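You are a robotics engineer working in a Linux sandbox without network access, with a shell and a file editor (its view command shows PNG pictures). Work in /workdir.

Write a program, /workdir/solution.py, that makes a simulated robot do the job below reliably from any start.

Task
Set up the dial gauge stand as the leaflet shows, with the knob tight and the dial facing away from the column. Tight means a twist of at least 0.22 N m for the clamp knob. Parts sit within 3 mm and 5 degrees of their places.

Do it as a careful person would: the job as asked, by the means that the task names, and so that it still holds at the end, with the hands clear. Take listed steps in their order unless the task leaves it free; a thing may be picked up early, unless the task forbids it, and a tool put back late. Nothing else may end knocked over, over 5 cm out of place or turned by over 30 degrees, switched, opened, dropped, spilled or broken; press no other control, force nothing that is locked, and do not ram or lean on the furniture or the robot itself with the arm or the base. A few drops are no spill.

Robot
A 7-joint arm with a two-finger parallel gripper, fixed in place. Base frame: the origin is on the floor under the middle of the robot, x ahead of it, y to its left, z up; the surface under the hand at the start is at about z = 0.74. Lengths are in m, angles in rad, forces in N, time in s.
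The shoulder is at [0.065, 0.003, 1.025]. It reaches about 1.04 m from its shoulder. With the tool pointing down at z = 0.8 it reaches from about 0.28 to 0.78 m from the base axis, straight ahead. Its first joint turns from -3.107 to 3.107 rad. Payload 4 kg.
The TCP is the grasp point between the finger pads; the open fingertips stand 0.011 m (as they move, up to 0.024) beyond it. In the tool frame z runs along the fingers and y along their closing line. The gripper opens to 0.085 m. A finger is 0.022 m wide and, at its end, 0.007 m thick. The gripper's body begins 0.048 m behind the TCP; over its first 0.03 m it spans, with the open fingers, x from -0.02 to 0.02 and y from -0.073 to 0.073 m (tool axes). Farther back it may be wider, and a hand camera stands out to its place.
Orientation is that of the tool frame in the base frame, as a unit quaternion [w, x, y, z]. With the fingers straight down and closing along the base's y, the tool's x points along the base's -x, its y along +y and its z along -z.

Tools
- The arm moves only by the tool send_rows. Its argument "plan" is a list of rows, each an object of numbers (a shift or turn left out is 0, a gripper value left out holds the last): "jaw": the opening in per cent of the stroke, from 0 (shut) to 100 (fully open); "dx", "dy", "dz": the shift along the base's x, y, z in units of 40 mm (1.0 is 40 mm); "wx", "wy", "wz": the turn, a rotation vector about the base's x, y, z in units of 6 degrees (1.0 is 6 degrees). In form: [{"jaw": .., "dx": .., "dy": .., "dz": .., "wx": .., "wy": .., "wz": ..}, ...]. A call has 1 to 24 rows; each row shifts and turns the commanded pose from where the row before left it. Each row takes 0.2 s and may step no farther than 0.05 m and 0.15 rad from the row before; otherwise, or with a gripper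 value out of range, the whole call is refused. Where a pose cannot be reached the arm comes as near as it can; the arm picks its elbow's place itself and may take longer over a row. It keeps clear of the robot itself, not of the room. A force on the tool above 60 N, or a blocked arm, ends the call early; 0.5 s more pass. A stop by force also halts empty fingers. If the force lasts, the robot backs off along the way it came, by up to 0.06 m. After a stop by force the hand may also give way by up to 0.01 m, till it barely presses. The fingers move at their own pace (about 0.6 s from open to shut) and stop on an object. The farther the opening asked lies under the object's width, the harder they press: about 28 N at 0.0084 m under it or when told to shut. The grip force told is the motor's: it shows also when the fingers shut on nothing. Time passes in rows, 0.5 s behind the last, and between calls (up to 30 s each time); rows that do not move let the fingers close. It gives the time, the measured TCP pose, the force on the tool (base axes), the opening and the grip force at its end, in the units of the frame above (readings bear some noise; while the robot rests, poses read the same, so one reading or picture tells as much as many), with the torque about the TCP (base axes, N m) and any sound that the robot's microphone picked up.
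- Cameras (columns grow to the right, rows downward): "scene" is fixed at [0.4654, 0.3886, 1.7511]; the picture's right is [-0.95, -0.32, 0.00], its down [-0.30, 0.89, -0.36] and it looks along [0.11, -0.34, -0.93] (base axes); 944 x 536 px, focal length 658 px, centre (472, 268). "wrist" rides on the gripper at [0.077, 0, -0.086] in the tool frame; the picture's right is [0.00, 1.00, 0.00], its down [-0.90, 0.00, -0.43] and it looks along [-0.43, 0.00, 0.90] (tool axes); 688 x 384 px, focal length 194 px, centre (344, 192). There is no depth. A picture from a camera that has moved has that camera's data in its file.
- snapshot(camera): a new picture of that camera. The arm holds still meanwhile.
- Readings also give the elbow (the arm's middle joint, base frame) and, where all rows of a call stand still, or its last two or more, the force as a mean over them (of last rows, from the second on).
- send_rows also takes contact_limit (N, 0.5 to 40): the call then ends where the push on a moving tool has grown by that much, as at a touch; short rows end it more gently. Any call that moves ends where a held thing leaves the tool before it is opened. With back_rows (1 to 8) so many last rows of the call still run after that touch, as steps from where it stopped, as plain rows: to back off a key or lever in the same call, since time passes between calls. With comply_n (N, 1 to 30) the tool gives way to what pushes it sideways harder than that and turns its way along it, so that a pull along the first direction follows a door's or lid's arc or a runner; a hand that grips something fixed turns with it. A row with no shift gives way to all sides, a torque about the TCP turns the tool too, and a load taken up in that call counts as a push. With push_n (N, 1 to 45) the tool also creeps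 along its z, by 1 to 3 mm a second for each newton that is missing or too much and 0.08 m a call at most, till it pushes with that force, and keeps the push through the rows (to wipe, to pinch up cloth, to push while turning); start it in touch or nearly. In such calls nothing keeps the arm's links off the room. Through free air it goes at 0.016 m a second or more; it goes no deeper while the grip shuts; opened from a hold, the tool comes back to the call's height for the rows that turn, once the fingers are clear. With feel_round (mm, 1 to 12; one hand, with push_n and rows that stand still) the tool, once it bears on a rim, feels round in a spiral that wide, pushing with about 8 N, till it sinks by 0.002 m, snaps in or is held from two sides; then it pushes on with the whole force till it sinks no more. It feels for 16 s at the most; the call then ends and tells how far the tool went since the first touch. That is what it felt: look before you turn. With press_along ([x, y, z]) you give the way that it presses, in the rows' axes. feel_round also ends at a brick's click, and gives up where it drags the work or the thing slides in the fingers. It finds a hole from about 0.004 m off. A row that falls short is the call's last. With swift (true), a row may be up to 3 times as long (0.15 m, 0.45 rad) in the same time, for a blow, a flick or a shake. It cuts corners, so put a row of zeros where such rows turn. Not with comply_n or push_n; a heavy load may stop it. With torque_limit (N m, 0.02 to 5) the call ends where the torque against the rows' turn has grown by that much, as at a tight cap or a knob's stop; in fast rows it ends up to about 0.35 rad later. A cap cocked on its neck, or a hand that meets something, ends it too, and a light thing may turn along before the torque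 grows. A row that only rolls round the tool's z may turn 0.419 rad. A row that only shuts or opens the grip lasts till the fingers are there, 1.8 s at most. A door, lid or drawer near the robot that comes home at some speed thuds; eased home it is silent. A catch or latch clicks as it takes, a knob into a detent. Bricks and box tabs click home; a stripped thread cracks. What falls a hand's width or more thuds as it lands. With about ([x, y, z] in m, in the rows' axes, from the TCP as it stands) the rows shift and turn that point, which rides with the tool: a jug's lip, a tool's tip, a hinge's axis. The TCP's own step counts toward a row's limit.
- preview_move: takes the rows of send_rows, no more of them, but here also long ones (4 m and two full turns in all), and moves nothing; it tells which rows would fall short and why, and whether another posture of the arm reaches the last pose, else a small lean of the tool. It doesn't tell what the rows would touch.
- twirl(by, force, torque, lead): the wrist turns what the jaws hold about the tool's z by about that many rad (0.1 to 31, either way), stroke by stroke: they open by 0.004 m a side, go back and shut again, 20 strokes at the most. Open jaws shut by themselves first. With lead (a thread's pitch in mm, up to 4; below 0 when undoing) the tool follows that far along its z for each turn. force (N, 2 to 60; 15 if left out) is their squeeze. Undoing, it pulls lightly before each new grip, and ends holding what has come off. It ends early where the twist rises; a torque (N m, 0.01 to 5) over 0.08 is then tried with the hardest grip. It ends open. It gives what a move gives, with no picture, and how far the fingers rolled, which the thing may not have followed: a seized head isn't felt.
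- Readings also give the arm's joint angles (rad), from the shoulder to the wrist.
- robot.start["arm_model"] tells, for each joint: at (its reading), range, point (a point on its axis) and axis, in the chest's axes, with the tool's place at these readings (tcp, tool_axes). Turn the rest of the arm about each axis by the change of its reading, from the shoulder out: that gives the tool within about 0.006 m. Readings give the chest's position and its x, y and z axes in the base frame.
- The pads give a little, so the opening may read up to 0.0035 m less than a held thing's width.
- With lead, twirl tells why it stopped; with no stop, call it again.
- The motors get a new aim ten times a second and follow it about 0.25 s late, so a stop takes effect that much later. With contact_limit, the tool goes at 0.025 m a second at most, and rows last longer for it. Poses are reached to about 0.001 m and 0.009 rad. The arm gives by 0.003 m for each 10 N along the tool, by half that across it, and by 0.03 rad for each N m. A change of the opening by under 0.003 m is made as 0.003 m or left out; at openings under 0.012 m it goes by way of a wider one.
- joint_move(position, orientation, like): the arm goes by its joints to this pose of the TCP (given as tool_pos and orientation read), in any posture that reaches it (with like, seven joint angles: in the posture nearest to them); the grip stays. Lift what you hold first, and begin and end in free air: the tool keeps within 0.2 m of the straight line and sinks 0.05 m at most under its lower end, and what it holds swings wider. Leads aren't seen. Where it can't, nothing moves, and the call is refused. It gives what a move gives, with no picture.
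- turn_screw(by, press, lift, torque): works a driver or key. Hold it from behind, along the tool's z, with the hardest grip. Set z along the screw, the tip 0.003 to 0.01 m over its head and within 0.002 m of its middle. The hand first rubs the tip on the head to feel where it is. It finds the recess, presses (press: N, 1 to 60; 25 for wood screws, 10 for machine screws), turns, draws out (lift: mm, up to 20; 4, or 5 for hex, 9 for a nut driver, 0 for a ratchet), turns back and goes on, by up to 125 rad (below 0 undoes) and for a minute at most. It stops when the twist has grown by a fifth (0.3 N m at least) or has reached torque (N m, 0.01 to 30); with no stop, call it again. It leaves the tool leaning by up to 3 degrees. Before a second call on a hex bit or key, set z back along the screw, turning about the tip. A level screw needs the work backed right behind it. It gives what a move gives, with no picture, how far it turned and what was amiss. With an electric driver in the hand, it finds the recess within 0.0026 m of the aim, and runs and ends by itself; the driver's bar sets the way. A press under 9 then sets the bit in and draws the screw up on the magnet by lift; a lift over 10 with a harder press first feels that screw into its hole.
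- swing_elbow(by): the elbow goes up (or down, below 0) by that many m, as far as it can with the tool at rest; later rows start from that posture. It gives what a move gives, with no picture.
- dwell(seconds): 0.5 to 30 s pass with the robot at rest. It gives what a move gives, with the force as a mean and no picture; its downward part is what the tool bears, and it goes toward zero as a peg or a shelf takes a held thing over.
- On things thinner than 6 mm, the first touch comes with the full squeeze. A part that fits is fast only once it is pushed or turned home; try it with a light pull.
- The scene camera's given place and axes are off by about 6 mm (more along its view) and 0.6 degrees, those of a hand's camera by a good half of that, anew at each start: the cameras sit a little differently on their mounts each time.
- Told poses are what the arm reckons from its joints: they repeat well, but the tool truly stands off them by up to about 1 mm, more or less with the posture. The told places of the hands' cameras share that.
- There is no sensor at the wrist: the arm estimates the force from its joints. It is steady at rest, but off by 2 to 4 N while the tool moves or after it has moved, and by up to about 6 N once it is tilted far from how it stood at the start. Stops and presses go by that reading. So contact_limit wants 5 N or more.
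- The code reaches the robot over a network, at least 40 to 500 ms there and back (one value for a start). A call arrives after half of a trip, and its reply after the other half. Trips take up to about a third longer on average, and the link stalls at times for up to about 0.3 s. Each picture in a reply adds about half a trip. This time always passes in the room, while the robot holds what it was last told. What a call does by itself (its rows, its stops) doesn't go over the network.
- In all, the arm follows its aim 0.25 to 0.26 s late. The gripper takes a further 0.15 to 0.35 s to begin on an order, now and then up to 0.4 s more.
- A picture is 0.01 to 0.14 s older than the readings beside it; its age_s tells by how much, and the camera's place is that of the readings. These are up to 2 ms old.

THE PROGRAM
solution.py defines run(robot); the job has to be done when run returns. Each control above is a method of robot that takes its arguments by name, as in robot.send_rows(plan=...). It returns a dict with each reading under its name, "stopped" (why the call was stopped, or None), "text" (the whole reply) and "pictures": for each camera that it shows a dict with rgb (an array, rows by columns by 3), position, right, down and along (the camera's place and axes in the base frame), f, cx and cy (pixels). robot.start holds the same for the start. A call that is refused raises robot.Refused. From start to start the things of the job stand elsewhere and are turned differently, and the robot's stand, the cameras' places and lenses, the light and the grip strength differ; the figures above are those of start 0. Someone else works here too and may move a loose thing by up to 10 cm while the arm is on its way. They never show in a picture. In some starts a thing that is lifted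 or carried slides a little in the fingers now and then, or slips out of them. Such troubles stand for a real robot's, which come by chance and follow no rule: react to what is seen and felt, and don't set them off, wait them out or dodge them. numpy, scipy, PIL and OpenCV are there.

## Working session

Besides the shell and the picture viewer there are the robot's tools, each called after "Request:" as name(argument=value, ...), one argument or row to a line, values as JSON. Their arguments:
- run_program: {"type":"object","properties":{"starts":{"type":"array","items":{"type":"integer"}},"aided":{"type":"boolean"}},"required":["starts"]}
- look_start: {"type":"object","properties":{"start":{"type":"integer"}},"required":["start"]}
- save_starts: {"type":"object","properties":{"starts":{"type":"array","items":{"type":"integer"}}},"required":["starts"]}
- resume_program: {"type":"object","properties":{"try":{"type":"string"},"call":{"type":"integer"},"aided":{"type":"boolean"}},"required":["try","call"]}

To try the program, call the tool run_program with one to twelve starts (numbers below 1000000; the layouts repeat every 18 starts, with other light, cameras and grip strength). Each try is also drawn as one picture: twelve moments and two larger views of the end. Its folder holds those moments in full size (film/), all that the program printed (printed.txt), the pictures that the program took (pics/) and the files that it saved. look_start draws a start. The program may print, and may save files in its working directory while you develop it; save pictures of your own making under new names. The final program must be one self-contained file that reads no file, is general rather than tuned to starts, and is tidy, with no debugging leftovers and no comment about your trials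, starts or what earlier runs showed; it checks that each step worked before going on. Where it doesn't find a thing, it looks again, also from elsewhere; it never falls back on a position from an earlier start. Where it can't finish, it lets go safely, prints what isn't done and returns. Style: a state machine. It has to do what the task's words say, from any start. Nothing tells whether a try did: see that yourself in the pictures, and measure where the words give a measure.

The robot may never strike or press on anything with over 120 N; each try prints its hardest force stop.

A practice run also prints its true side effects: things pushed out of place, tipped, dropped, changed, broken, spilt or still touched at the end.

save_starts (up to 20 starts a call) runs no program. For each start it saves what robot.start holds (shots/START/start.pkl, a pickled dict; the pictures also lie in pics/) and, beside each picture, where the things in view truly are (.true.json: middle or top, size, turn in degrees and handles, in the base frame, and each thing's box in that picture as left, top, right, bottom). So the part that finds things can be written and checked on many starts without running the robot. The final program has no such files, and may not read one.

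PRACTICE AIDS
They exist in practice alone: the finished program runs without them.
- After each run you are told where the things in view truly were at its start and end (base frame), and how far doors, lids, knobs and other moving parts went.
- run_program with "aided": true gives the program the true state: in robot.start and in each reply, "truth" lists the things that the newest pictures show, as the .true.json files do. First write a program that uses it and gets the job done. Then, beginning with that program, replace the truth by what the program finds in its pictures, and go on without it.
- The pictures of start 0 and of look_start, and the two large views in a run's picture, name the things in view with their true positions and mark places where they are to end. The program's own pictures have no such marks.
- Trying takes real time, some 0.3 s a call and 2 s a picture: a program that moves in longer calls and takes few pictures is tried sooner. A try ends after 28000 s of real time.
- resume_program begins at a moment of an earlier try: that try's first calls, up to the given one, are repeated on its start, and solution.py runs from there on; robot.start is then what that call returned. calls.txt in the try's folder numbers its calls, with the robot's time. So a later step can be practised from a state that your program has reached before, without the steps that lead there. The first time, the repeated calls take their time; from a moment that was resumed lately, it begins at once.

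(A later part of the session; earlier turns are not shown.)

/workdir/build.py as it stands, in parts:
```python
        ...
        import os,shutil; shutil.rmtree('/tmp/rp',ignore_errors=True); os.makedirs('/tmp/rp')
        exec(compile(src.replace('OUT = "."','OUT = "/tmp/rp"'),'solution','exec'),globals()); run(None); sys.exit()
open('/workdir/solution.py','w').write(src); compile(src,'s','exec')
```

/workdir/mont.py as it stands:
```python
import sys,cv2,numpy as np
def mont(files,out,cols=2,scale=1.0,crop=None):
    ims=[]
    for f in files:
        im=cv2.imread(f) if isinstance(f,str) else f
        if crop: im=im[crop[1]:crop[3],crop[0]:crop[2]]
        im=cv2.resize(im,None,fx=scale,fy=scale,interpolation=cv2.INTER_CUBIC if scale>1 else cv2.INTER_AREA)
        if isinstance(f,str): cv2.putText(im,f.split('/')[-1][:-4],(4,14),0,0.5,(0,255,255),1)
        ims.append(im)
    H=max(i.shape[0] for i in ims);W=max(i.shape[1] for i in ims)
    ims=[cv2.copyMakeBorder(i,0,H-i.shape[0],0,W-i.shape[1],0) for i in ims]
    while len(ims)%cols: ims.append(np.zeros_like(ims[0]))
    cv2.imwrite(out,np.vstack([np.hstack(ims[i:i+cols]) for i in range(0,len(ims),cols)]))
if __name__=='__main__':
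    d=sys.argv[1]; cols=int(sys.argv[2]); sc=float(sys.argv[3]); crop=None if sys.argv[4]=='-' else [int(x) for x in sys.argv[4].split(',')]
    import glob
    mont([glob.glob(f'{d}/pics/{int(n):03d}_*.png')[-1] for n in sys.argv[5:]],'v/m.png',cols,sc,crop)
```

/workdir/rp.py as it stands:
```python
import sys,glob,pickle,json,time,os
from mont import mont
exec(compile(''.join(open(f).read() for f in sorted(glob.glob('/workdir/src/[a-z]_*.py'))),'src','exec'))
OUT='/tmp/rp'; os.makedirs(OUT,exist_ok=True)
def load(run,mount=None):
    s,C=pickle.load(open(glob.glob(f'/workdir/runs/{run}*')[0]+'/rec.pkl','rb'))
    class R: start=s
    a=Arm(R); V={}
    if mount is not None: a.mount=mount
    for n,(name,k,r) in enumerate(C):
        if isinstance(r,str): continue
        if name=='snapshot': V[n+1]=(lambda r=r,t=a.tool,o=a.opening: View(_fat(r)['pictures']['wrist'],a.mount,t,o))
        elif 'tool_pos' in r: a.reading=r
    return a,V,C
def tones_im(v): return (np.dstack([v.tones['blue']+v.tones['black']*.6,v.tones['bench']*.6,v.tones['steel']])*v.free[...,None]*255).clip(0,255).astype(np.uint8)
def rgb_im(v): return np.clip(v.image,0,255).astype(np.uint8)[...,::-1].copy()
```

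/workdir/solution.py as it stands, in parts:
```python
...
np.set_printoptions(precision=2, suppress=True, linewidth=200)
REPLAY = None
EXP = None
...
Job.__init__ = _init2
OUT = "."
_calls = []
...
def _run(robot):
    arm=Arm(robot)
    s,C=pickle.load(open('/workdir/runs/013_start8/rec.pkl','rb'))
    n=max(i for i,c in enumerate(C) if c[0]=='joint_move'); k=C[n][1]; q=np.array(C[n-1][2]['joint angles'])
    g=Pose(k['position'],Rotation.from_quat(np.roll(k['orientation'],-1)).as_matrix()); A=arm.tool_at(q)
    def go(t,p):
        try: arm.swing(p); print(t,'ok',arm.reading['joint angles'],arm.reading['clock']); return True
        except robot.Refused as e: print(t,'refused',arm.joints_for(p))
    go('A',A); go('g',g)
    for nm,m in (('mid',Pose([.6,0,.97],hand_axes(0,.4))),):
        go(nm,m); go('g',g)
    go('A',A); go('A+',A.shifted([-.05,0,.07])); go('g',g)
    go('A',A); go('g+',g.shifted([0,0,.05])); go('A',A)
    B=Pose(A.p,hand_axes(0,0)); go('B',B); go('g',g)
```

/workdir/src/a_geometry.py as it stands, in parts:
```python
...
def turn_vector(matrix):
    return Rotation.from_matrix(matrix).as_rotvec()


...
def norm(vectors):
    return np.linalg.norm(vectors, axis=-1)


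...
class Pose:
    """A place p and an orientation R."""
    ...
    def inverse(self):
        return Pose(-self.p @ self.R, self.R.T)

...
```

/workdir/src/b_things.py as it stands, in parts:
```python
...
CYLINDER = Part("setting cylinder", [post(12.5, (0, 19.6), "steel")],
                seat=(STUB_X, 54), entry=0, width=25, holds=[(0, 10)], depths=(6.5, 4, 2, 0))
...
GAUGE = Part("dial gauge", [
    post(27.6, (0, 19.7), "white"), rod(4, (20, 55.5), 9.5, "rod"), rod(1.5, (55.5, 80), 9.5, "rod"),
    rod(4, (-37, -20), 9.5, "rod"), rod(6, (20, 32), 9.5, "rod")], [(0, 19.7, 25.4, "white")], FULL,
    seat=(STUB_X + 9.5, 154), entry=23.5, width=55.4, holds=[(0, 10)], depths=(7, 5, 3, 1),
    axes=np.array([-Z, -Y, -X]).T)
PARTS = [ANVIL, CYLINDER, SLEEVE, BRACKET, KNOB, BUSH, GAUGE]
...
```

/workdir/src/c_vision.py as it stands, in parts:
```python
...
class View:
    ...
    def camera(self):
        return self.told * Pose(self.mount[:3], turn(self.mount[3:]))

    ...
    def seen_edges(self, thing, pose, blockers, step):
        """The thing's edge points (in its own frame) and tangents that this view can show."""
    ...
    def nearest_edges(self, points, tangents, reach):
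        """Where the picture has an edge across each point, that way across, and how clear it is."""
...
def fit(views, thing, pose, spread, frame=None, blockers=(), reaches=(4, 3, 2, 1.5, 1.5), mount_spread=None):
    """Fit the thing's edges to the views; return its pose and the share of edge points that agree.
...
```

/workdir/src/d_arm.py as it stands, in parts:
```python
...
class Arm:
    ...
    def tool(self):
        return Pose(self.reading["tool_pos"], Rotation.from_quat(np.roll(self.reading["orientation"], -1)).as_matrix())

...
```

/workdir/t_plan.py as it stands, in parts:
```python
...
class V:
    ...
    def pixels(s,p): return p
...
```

```bash
cd /workdir && ls runs/013_start10/ov | tail -12; ls runs/013_start13/ov | tail -8; cut -c1-230 runs/013_start10/log.txt | grep -v "^[0-9]* STATE" | tail -52; python - <<'E'
import glob,cv2
from mont import mont
ims=[]
for r in ('013_start10','013_start13'):
    fs=sorted(glob.glob(f'runs/{r}/ov/*.jpg'))[-8:]
    for f in fs:
        im=cv2.imread(f); k=400/max(im.shape[:2]); im=cv2.resize(im,None,fx=k,fy=k,interpolation=cv2.INTER_AREA); cv2.putText(im,f.split('/')[-1][:-4],(4,14),0,0.5,(0,255,255),1); ims.append(im)
mont(ims,'v/m.png',4)
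E
```

```text
234_seated.jpg
240_check.jpg
245_hover.jpg
249_grasp.jpg
254_align.jpg
259_seated.jpg
262_check.jpg
267_hover.jpg
271_grasp.jpg
276_align.jpg
281_seated.jpg
284_check.jpg
157_seated.jpg
160_check.jpg
165_hover.jpg
169_grasp.jpg
174_align.jpg
176_align.jpg
181_seated.jpg
184_check.jpg
245 find flanged bush 0.7706 P[0.7481 -0.2050 0.7806|x [1. 0. 0.] z [0. 0. 1.]]
245 moved 0.8129 [-0.41  0.7   0.  ]
246   . send_rows 1x[-0.4  0.7  0. ]  [0.7449 -0.2041 0.8458] F [1 0.8 0.8] w 0.0344 0 t 597.6 
247   . send_rows 6x[  0.    0.  -16.8] {'contact_limit': 8} [0.7451 -0.2044 0.8288] F [0.3 1.9 0.6] w 0.0344 0 t 599.4 
248   . send_rows 1x[0 0 0]  [0.745 -0.2044 0.8289] F [0.3 1.6 0.9] w 0.0216 38.6 t 600.6 
249 grasped 0.85 0.0216 [0.3  0.86 0.25]
249 held 0.7971 [-0.43 -0.17  1.05] [0.02 0.47 0.  ]
250   . send_rows 3x[ 0.   0.  16.8]  [0.7456 -0.2036 0.8457] F [0.9 0.1 0] w 0.0216 38.6 t 602 
251   . send_rows 1x[ 0.  0. 20.]  [0.7445 -0.2039 0.8651] F [2.2 0.8 -1.1] w 0.0216 39.7 t 603.2 
252   . joint_move   [0.6489 -0.0101 0.9369] F [0.5 1.3 0.6] w 0.0216 39 t 605.4 
253   . send_rows 1x[  0.   0. -20.] {'contact_limit': 10} [0.6487 -0.0105 0.9165] F [0.9 1.5 0.9] w 0.0216 38.6 t 606.8 
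254 base 0.9141 [ 0.77 -0.13  0.  ] -0.06726
254 held 0.7434 [-0.42 -0.28  0.85] [0.06 1.96 0.01]
254 align [-0.77  0.09 36.  ] [-1.38  0.55 34.01] [-0.   -0.   15.07]
255   . send_rows 1x[ 0.8 -0.1  0. ]  [0.6487 -0.0105 0.9169] F [0.8 1.4 1] w 0.0216 38.6 t 607.8 
256   . send_rows 7x[  0.   0. -13.] {'contact_limit': 6} [0.6487 -0.0103 0.9031] F [0.5 1.3 0.9] w 0.0216 38.9 t 610 
257   . send_rows 24x[  0.    0.  -23.1] {'contact_limit': 7} [0.6495 -0.0107 0.8808] F [0.6 1.9 4] w 0.0216 38.8 t 615.3 
258   . send_rows 4x[ 0.   0.  -3.9] {'contact_limit': 7} [0.6496 -0.0107 0.8807] F [-1.2 1.8 9.9] w 0.0216 38.7 t 616.7 
258 seating [ 0.17 -0.29 -0.2 ] [-0.14 -0.29 -0.08] [-1.2  1.8  9.9] [-0.32 0.15 0.07]
260   . send_rows 1x[0 0 0]  [0.6495 -0.0106 0.8806] F [0.9 2.1 1.6] w 0.0344 0.1 t 619 
261   . send_rows 3x[ 0.1 -0.2 20.3]  [0.6496 -0.0107 0.8966] F [0.8 0.6 2] w 0.0344 0.1 t 620.1 
262 base 0.8992 [-0.32  0.11  0.  ] 0.1006
262 check 0.8 [ 0.71 -0.12  0.13]
262 plan False 1.786 P[0.5386 -0.2156 0.7620|x [-0.2  -0.98  0.  ] z [ 0.  0. -1.]] P[0.6386 -0.0112 0.8926|x [0.   0.71 0.71] z [ 1. -0.  0.]]
263   . send_rows 1x[0 0 0]  [0.6496 -0.0107 0.8965] F [0.7 0.5 2] w 0.0675 0.1 t 621.9 
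264   . send_rows 1x[ 0.  0. 20.]  [0.6494 -0.0108 0.916] F [1.3 0.7 0.8] w 0.0675 0.1 t 623.1 
265   . joint_move   [0.5379 -0.2155 0.8278] F [0.7 1.6 0] w 0.0675 0.1 t 627.9 
266   . send_rows 2x[  0.   0. -40.] {'contact_limit': 10} [0.5384 -0.2159 0.7876] F [0.3 1 3.9] w 0.0675 0 t 630.1 
267 find dial gauge 0.78 P[0.5386 -0.2149 0.7386|x [0.83 0.56 0.  ] z [0. 0. 1.]]
267 moved 1.442 [-0.04  0.71  0.  ]
268   . send_rows 1x[-0.   0.7  0. ]  [0.539 -0.2144 0.7876] F [0.6 1.2 3.4] w 0.0675 0.1 t 631.3 
269   . send_rows 9x[  0.    0.  -25.7] {'contact_limit': 8} [0.5386 -0.2146 0.7617] F [1.5 1.1 1.7] w 0.0675 0 t 633.7 
270   . send_rows 1x[0 0 0]  [0.5387 -0.215 0.7616] F [1.3 0.6 1.5] w 0.0552 38.1 t 635.4 
271 grasped 0.658 0.0552 [-0.05  0.16 -0.4 ]
271 held 0.655 [ 0.23  0.04 -0.27] [-0.04  0.13 -0.04]
272   . send_rows 4x[ 0.   0.  25.7]  [0.5382 -0.2148 0.787] F [0.5 0.2 -0.5] w 0.0552 38.5 t 637 
273   . send_rows 4x[  0.   0. 100.]  [0.5387 -0.2147 0.8873] F [-0.2 1.7 -1.4] w 0.0552 38.4 t 639.7 
274   . joint_move   [0.639 -0.0108 1.051] F [2.8 3.8 0.9] w 0.0552 38.6 t 649.8 
275   . send_rows 4x[   0.    0. -100.] {'contact_limit': 10} [0.6389 -0.0117 0.9509] F [2.4 5 0.7] w 0.0552 38.5 t 654.4 
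276 base 0.7583 [1.14 0.38 0.  ] 0.5069
276 held 0.7026 [-1.98 -0.13  1.89] [ 0.03 -2.27 -0.01]
276 align [-1.14 -0.18 58.5 ] [ 0.49 -1.38 57.22] [-0.   -0.   -0.51]
277   . send_rows 1x[ 1.1 -0.   0. ]  [0.6399 -0.0115 0.9505] F [2 3.9 1] w 0.0552 38.3 t 655.4 
278   . send_rows 17x[  0.   0. -32.] {'contact_limit': 6} [0.6397 -0.0114 0.9184] F [1.3 3 1.7] w 0.0552 38.6 t 659.4 
279   . send_rows 24x[  0.    0.  -23.6] {'contact_limit': 7} [0.6406 -0.0105 0.8954] F [3.9 5.1 2.6] w 0.0552 38.6 t 664.8 
280   . send_rows 7x[ 0.   0.  -6.9] {'contact_limit': 7} [0.6405 -0.0106 0.8932] F [1.4 3.7 4.2] w 0.0552 38.8 t 666.8 stopped in row 7: the force on the tool changed by as much as was asked; the commanded pose now lies on the ro
280 seating [0.39 0.51 0.68] [ 0.27 -0.52  0.03] [1.4 3.7 4.2] [0.14 0.31 -0.36]
282   . send_rows 1x[0 0 0]  [0.6396 -0.0111 0.8932] F [1.6 3.3 3.4] w 0.0675 0.1 t 668.2 
283   . send_rows 8x[-0.5  0.  56.7]  [0.6396 -0.0097 0.9508] F [2.6 4.5 1.5] w 0.0675 0.4 t 670.4 
284 base 0.8437 [ 0.89 -0.12  0.  ] -0.04665
284 check 0.3107 [-0.4  -0.25  0.91]
284 cpu 43.58
```

View /workdir/v/m.png

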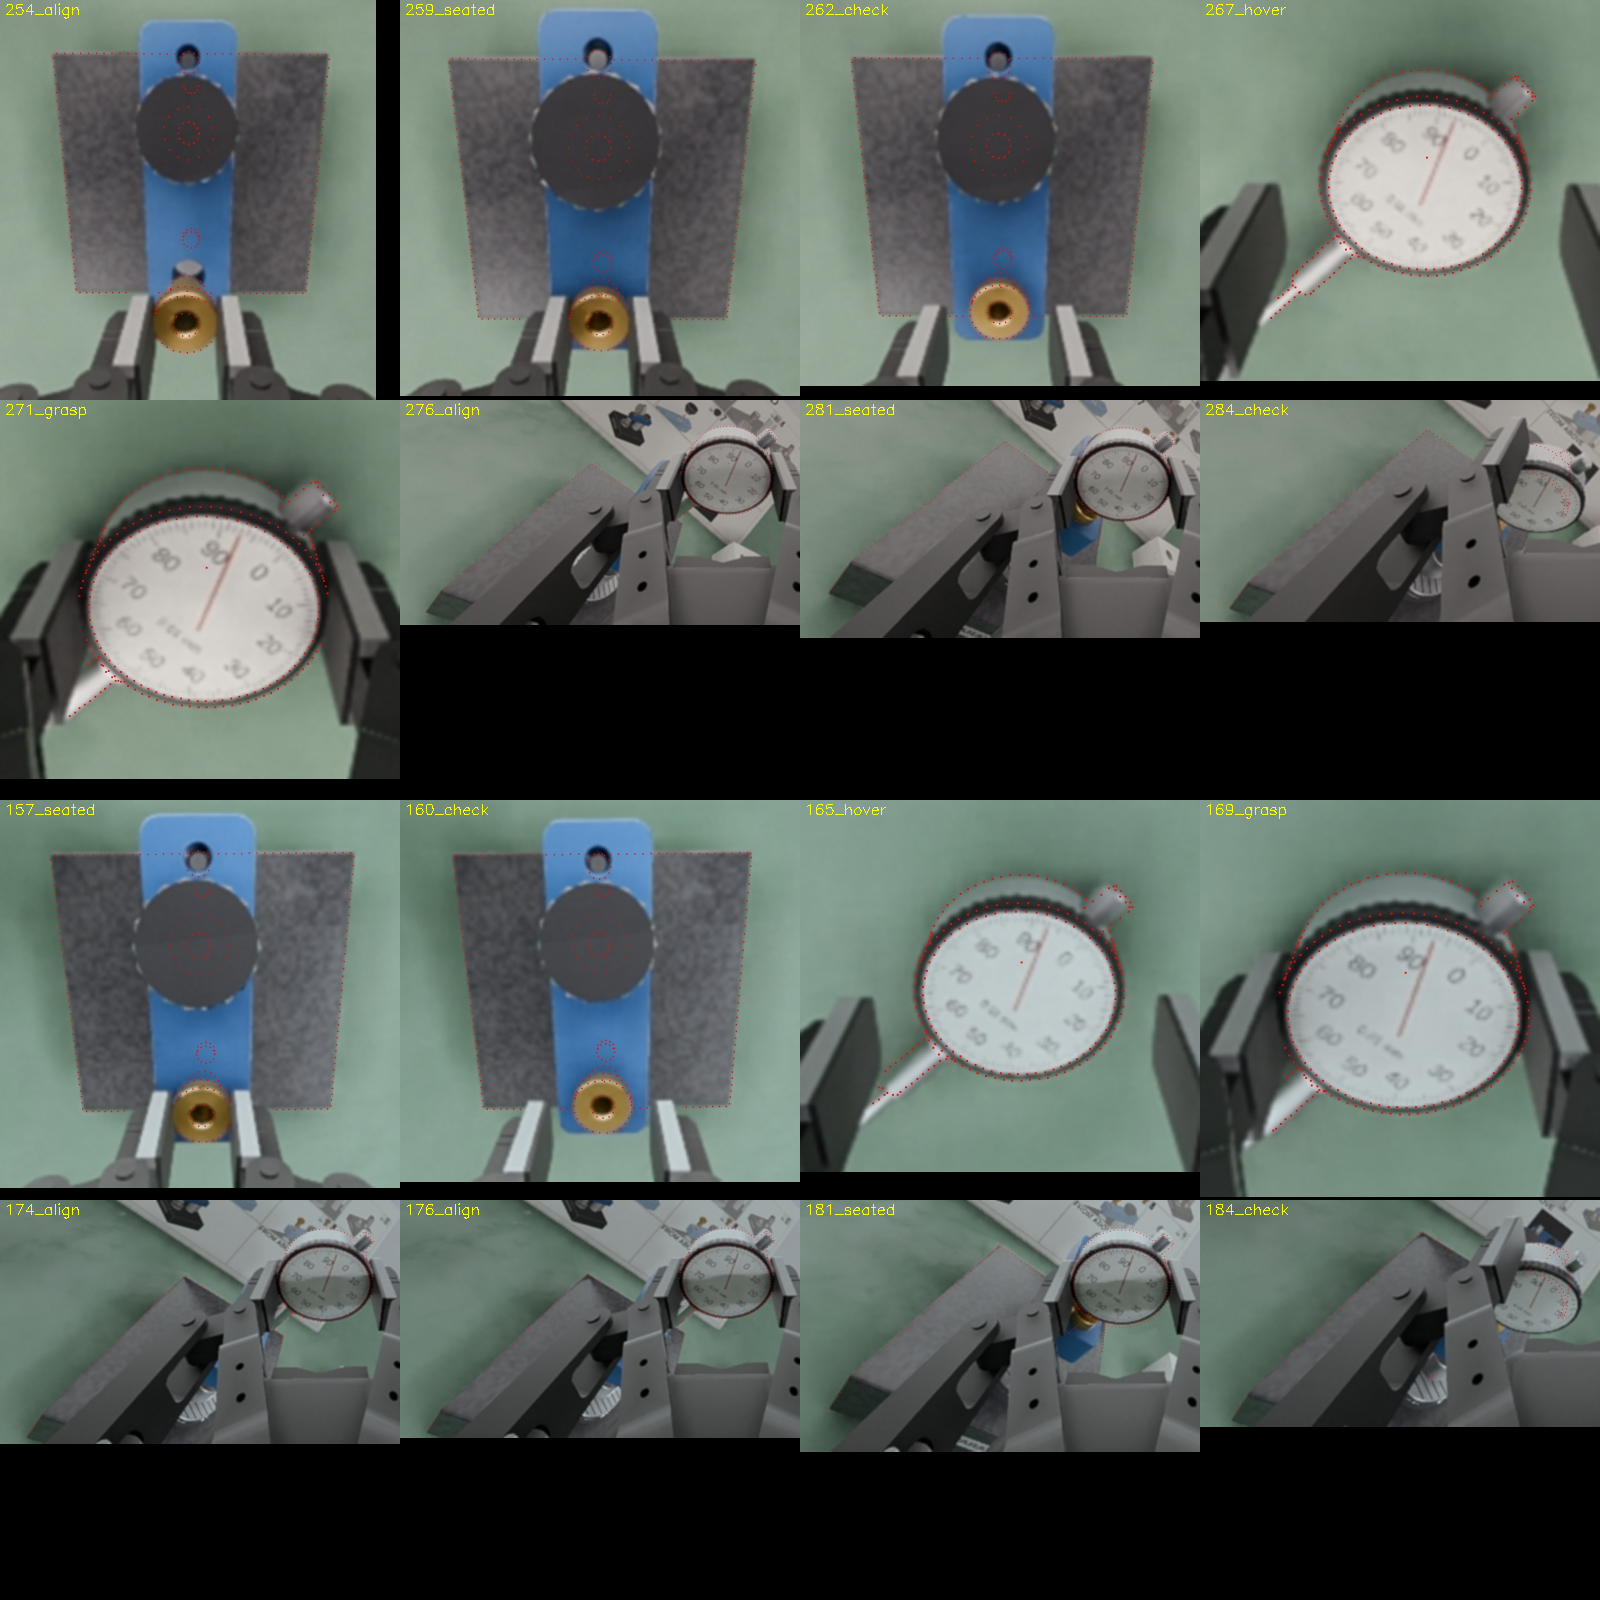

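```bash
cd /workdir && cat > t_hand.py <<'E'
exec(open('rp.py').read())
import re
# collect (part, held, grasp call, later calls) by replaying each run's own program
def collect(run):
    src=open(f'runs/{run}/solution.py').read().replace('REPLAY = None','REPLAY = (%r, 9999)'%f'/workdir/runs/{run}').replace('OUT = "."','OUT = "/tmp/rp"')
    g={}; exec(compile(src,'s','exec'),g); out=[]
    old=g['Job'].see_held
    def hook(self,view,guess):
        out.append((self.part.name,len(g['_calls']),self.held.p.copy(),self.held.R.copy(),guess is self.held,self.arm.mount.copy())); return old(self,view,guess)
    g['Job'].see_held=hook; g['draw']=lambda *a,**k:None; g['print']=lambda *a:None
    if run in('013_start2','013_start8'): g['REPLAY']=(g['REPLAY'][0],2000)
    g['run'](None); return out
D={}
for run in sys.argv[1:]:
    D[run]=collect(run); print(run,len(D[run]))
pickle.dump(D,open('/tmp/hand_%s.pkl'%sys.argv[1],'wb'))
E
(python t_hand.py 013_start10 013_start13 > /tmp/a.txt 2>&1 &) ; timeout 500 python t_hand.py 012_start1 2>&1 | tail; sleep 60; cat /tmp/a.txt; grep -c . runs/013_start2/log.txt runs/013_start8/log.txt
```

```text
012_start1 10
013_start10 18
013_start13 15
runs/013_start2/log.txt:544
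runs/013_start8/log.txt:1673
```

```bash
cd /workdir && cat > t_hand2.py <<'E'
exec(open('rp.py').read())
class Outline:
    def __init__(self, view, part, pose):
        points, tangents = view.seen_edges(part, pose, (), 2 * norm(pose.p - view.camera.p) / view.focal)
        found, _, clear = view.nearest_edges(pose(points), tangents @ pose.R.T, 2)
        local = view.camera.local(pose(points))
        local[:, :2] = (found - view.centre) / view.focal * local[:, 2:]
        self.points, self.tangents = pose.local(view.camera(local))[clear > 0.5], tangents[clear > 0.5]
        self.middle = part.middle
    def edges(self, eye, step): return self.points, self.tangents
D={}
for f in glob.glob('/tmp/hand_0*.pkl'): D.update(pickle.load(open(f,'rb')))
ims=[]
for run,L in D.items():
    a,V,C=load(run,L[0][5])
    for i,(name,n,p,R,first,_) in enumerate(L):
        if not first: continue
        part=[q for q in PARTS if q.name==name][0]; held=Pose(p,R); A=V[n](); o=Outline(A,part,A.tool*held)
        nxt=min([m for (_,m,_,_,f,_) in L[i+1:] if f]+[9999])
        for m in [m for m in V if n<m<nxt]:
            B=V[m]()
            if abs([c[2]['width'] for c in C[:m] if c[0]!='snapshot' and not isinstance(c[2],str)][-1]-part.width)>0.003: break
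            hold=min(part.holds,key=lambda h:abs(held(h)[0])); pivot=B.tool*Pose(held(hold)); g=B.tool*held
            pose,share=fit([B],o,g,[0.002,0.0005,0.002,0.004,0.05,0.02 if part is GAUGE else 0.004],pivot,reaches=(5,4,3,2,1.5,1.5))
            s=B.tool.inverse()*pose
            print(run[4:],name[-7:],n,m,'n',len(o.points),'share %.2f'%share,'tool',(s(hold)-held(hold))*1000,np.degrees(turn_vector(s.R@held.R.T)),'world',(pose(hold)-g(hold))*1000)
            if part in (GAUGE,CYLINDER) and len(ims)<12:
                c=np.rint(A.pixels((A.tool*held)(hold))).astype(int); cr=lambda v:cv2.resize(rgb_im(v)[c[1]-70:c[1]+60,c[0]-65:c[0]+65],None,fx=3,fy=3,interpolation=cv2.INTER_CUBIC)
                if not any(k==(run,n) for k in locals().get('seen',[])): seen=locals().get('seen',[])+[(run,n)]; ims+=[cr(A),cr(B)]
mont(ims,'v/m.png',4)
E
python t_hand2.py
```

```text
start1 d anvil 54 59 n 107 share 0.97 tool [-0.59  0.12  0.25] [ 0.08 -0.5   0.  ] world [-0.59 -0.12 -0.24]
start1 d anvil 54 63 n 107 share 0.65 tool [ 0.03  0.15 -0.52] [ 0.11  1.28 -0.  ] world [ 0.03 -0.15  0.52]
start1 ylinder 126 131 n 29 share 0.92 tool [-0.18 -0.01  0.67] [0.   0.53 0.  ] world [-0.09  0.01 -0.69]
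start1 ylinder 126 135 n 29 share 0.92 tool [ 0.42 -0.2  -0.32] [-0.01  1.16 -0.  ] world [0.37 0.21 0.38]
start1  sleeve 147 152 n 165 share 0.95 tool [ 0.13 -0.15  0.14] [-0.16  0.19 -0.  ] world [ 0.13  0.15 -0.14]
start1  sleeve 147 159 n 165 share 0.66 tool [ 0.1  -0.15 -0.23] [-0.23  0.07  0.  ] world [0.1  0.15 0.23]
start1 bracket 171 176 n 310 share 0.81 tool [ 1.36  0.11 -0.59] [-0.03  0.27 -0.04] world [ 1.36 -0.1   0.6 ]
start1 bracket 171 180 n 310 share 0.85 tool [ 1.3   0.42 -0.91] [-0.04  0.28 -0.03] world [ 1.29 -0.41  0.92]
start10 d anvil 34 39 n 125 share 0.94 tool [-0.41  0.18 -0.17] [-0.02 -0.06  0.  ] world [-0.41 -0.18  0.18]
start10 d anvil 34 43 n 125 share 0.73 tool [ 0.31 -0.05 -0.04] [ 0.06 -0.03 -0.  ] world [0.31 0.05 0.04]
start10 ylinder 80 85 n 76 share 0.77 tool [-0.12 -0.03  0.45] [-0.04  0.67 -0.01] world [-0.    0.03 -0.47]
start10 ylinder 80 89 n 76 share 0.73 tool [ 0.04 -0.24 -0.2 ] [0.03 0.42 0.01] world [-0.02  0.24  0.21]
start10  sleeve 151 156 n 140 share 0.98 tool [ 0.   -0.33 -0.26] [-0.06 -0.25 -0.  ] world [0.   0.33 0.26]
start10  sleeve 151 163 n 140 share 0.74 tool [ 0.29 -0.2   0.08] [-0.02 -0.32 -0.  ] world [ 0.29  0.2  -0.08]
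start10 bracket 175 180 n 236 share 0.87 tool [ 0.42  0.34 -0.59] [0.04 0.64 0.06] world [ 0.42 -0.34  0.59]
start10 bracket 175 185 n 236 share 0.87 tool [ 0.6  -0.11 -0.09] [0.04 0.07 0.01] world [0.6  0.1  0.09]
start10 mp knob 222 227 n 101 share 0.88 tool [-0.09  0.48  2.23] [ 0.06  1.29 -0.  ] world [-0.1  -0.46 -2.23]
start10 mp knob 222 234 n 101 share 0.80 tool [0.41 0.39 0.89] [ 0.07  1.58 -0.  ] world [ 0.4  -0.4  -0.89]
start10 ed bush 249 254 n 78 share 0.76 tool [-0.73 -0.15  0.12] [0.01 2.04 0.  ] world [-0.71  0.15 -0.21]
start10 ed bush 249 259 n 78 share 0.82 tool [ 0.02  0.14 -0.05] [0.02 2.83 0.  ] world [ 0.02 -0.14  0.05]
start10 l gauge 271 276 n 339 share 0.82 tool [-0.12 -0.18  0.04] [ 0.19  0.3  -0.95] world [ 0.04  0.04 -0.21]
start10 l gauge 271 281 n 339 share 0.80 tool [-0.41 -0.02  0.24] [0.09 0.17 2.1 ] world [ 0.24 -0.28 -0.3 ]
start13 d anvil 34 39 n 102 share 0.91 tool [ 0.22 -0.05 -0.46] [0.03 0.09 0.  ] world [0.22 0.05 0.46]
start13 d anvil 34 43 n 102 share 0.70 tool [ 0.11  0.09 -0.49] [0.08 0.22 0.  ] world [ 0.11 -0.09  0.49]
start13 ylinder 55 60 n 70 share 0.95 tool [ 0.91  0.13 -0.51] [0.01 0.56 0.  ] world [ 0.91 -0.13  0.5 ]
start13 ylinder 55 64 n 70 share 0.92 tool [0.65 0.08 0.32] [-0.02  0.22  0.  ] world [ 0.65 -0.07 -0.33]
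start13  sleeve 76 81 n 158 share 0.86 tool [ 0.65 -0.22 -0.35] [-0.03  0.21 -0.  ] world [0.65 0.22 0.35]
start13  sleeve 76 89 n 158 share 0.76 tool [-0.04 -0.05  0.15] [ 0.06 -0.3   0.  ] world [-0.04  0.05 -0.15]
start13 bracket 101 106 n 245 share 0.77 tool [0.06 0.14 0.25] [ 0.04  0.09 -0.04] world [ 0.06 -0.14 -0.25]
start13 bracket 101 111 n 245 share 0.76 tool [ 0.02  0.15 -0.15] [ 0.02  0.04 -0.05] world [ 0.02 -0.15  0.15]
start13 mp knob 123 128 n 104 share 0.88 tool [-0.34 -0.26  0.24] [-0.01  0.45 -0.  ] world [-0.34  0.25 -0.24]
start13 mp knob 123 132 n 104 share 0.88 tool [-0.19 -0.26 -0.16] [-0.02  1.12  0.  ] world [-0.19  0.26  0.16]
start13 ed bush 147 152 n 77 share 0.82 tool [ 0.56  0.1  -0.34] [-0.01  0.3  -0.  ] world [ 0.51 -0.11  0.41]
start13 ed bush 147 157 n 77 share 0.63 tool [-1.13  0.33  0.74] [-0.02 -5.93 -0.  ] world [-1.02 -0.32 -0.89]
start13 l gauge 169 174 n 316 share 0.89 tool [0.8  0.05 0.87] [ 0.12  0.05 -1.14] world [0.87 0.52 0.61]
start13 l gauge 169 176 n 316 share 0.88 tool [0.97 0.48 0.57] [ 0.11 -0.06 -1.14] world [0.57 0.33 1.03]
start13 l gauge 169 181 n 316 share 0.85 tool [ 0.84 -0.03  0.75] [ 0.14  0.13 -0.44] world [0.74 0.61 0.6 ]
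```

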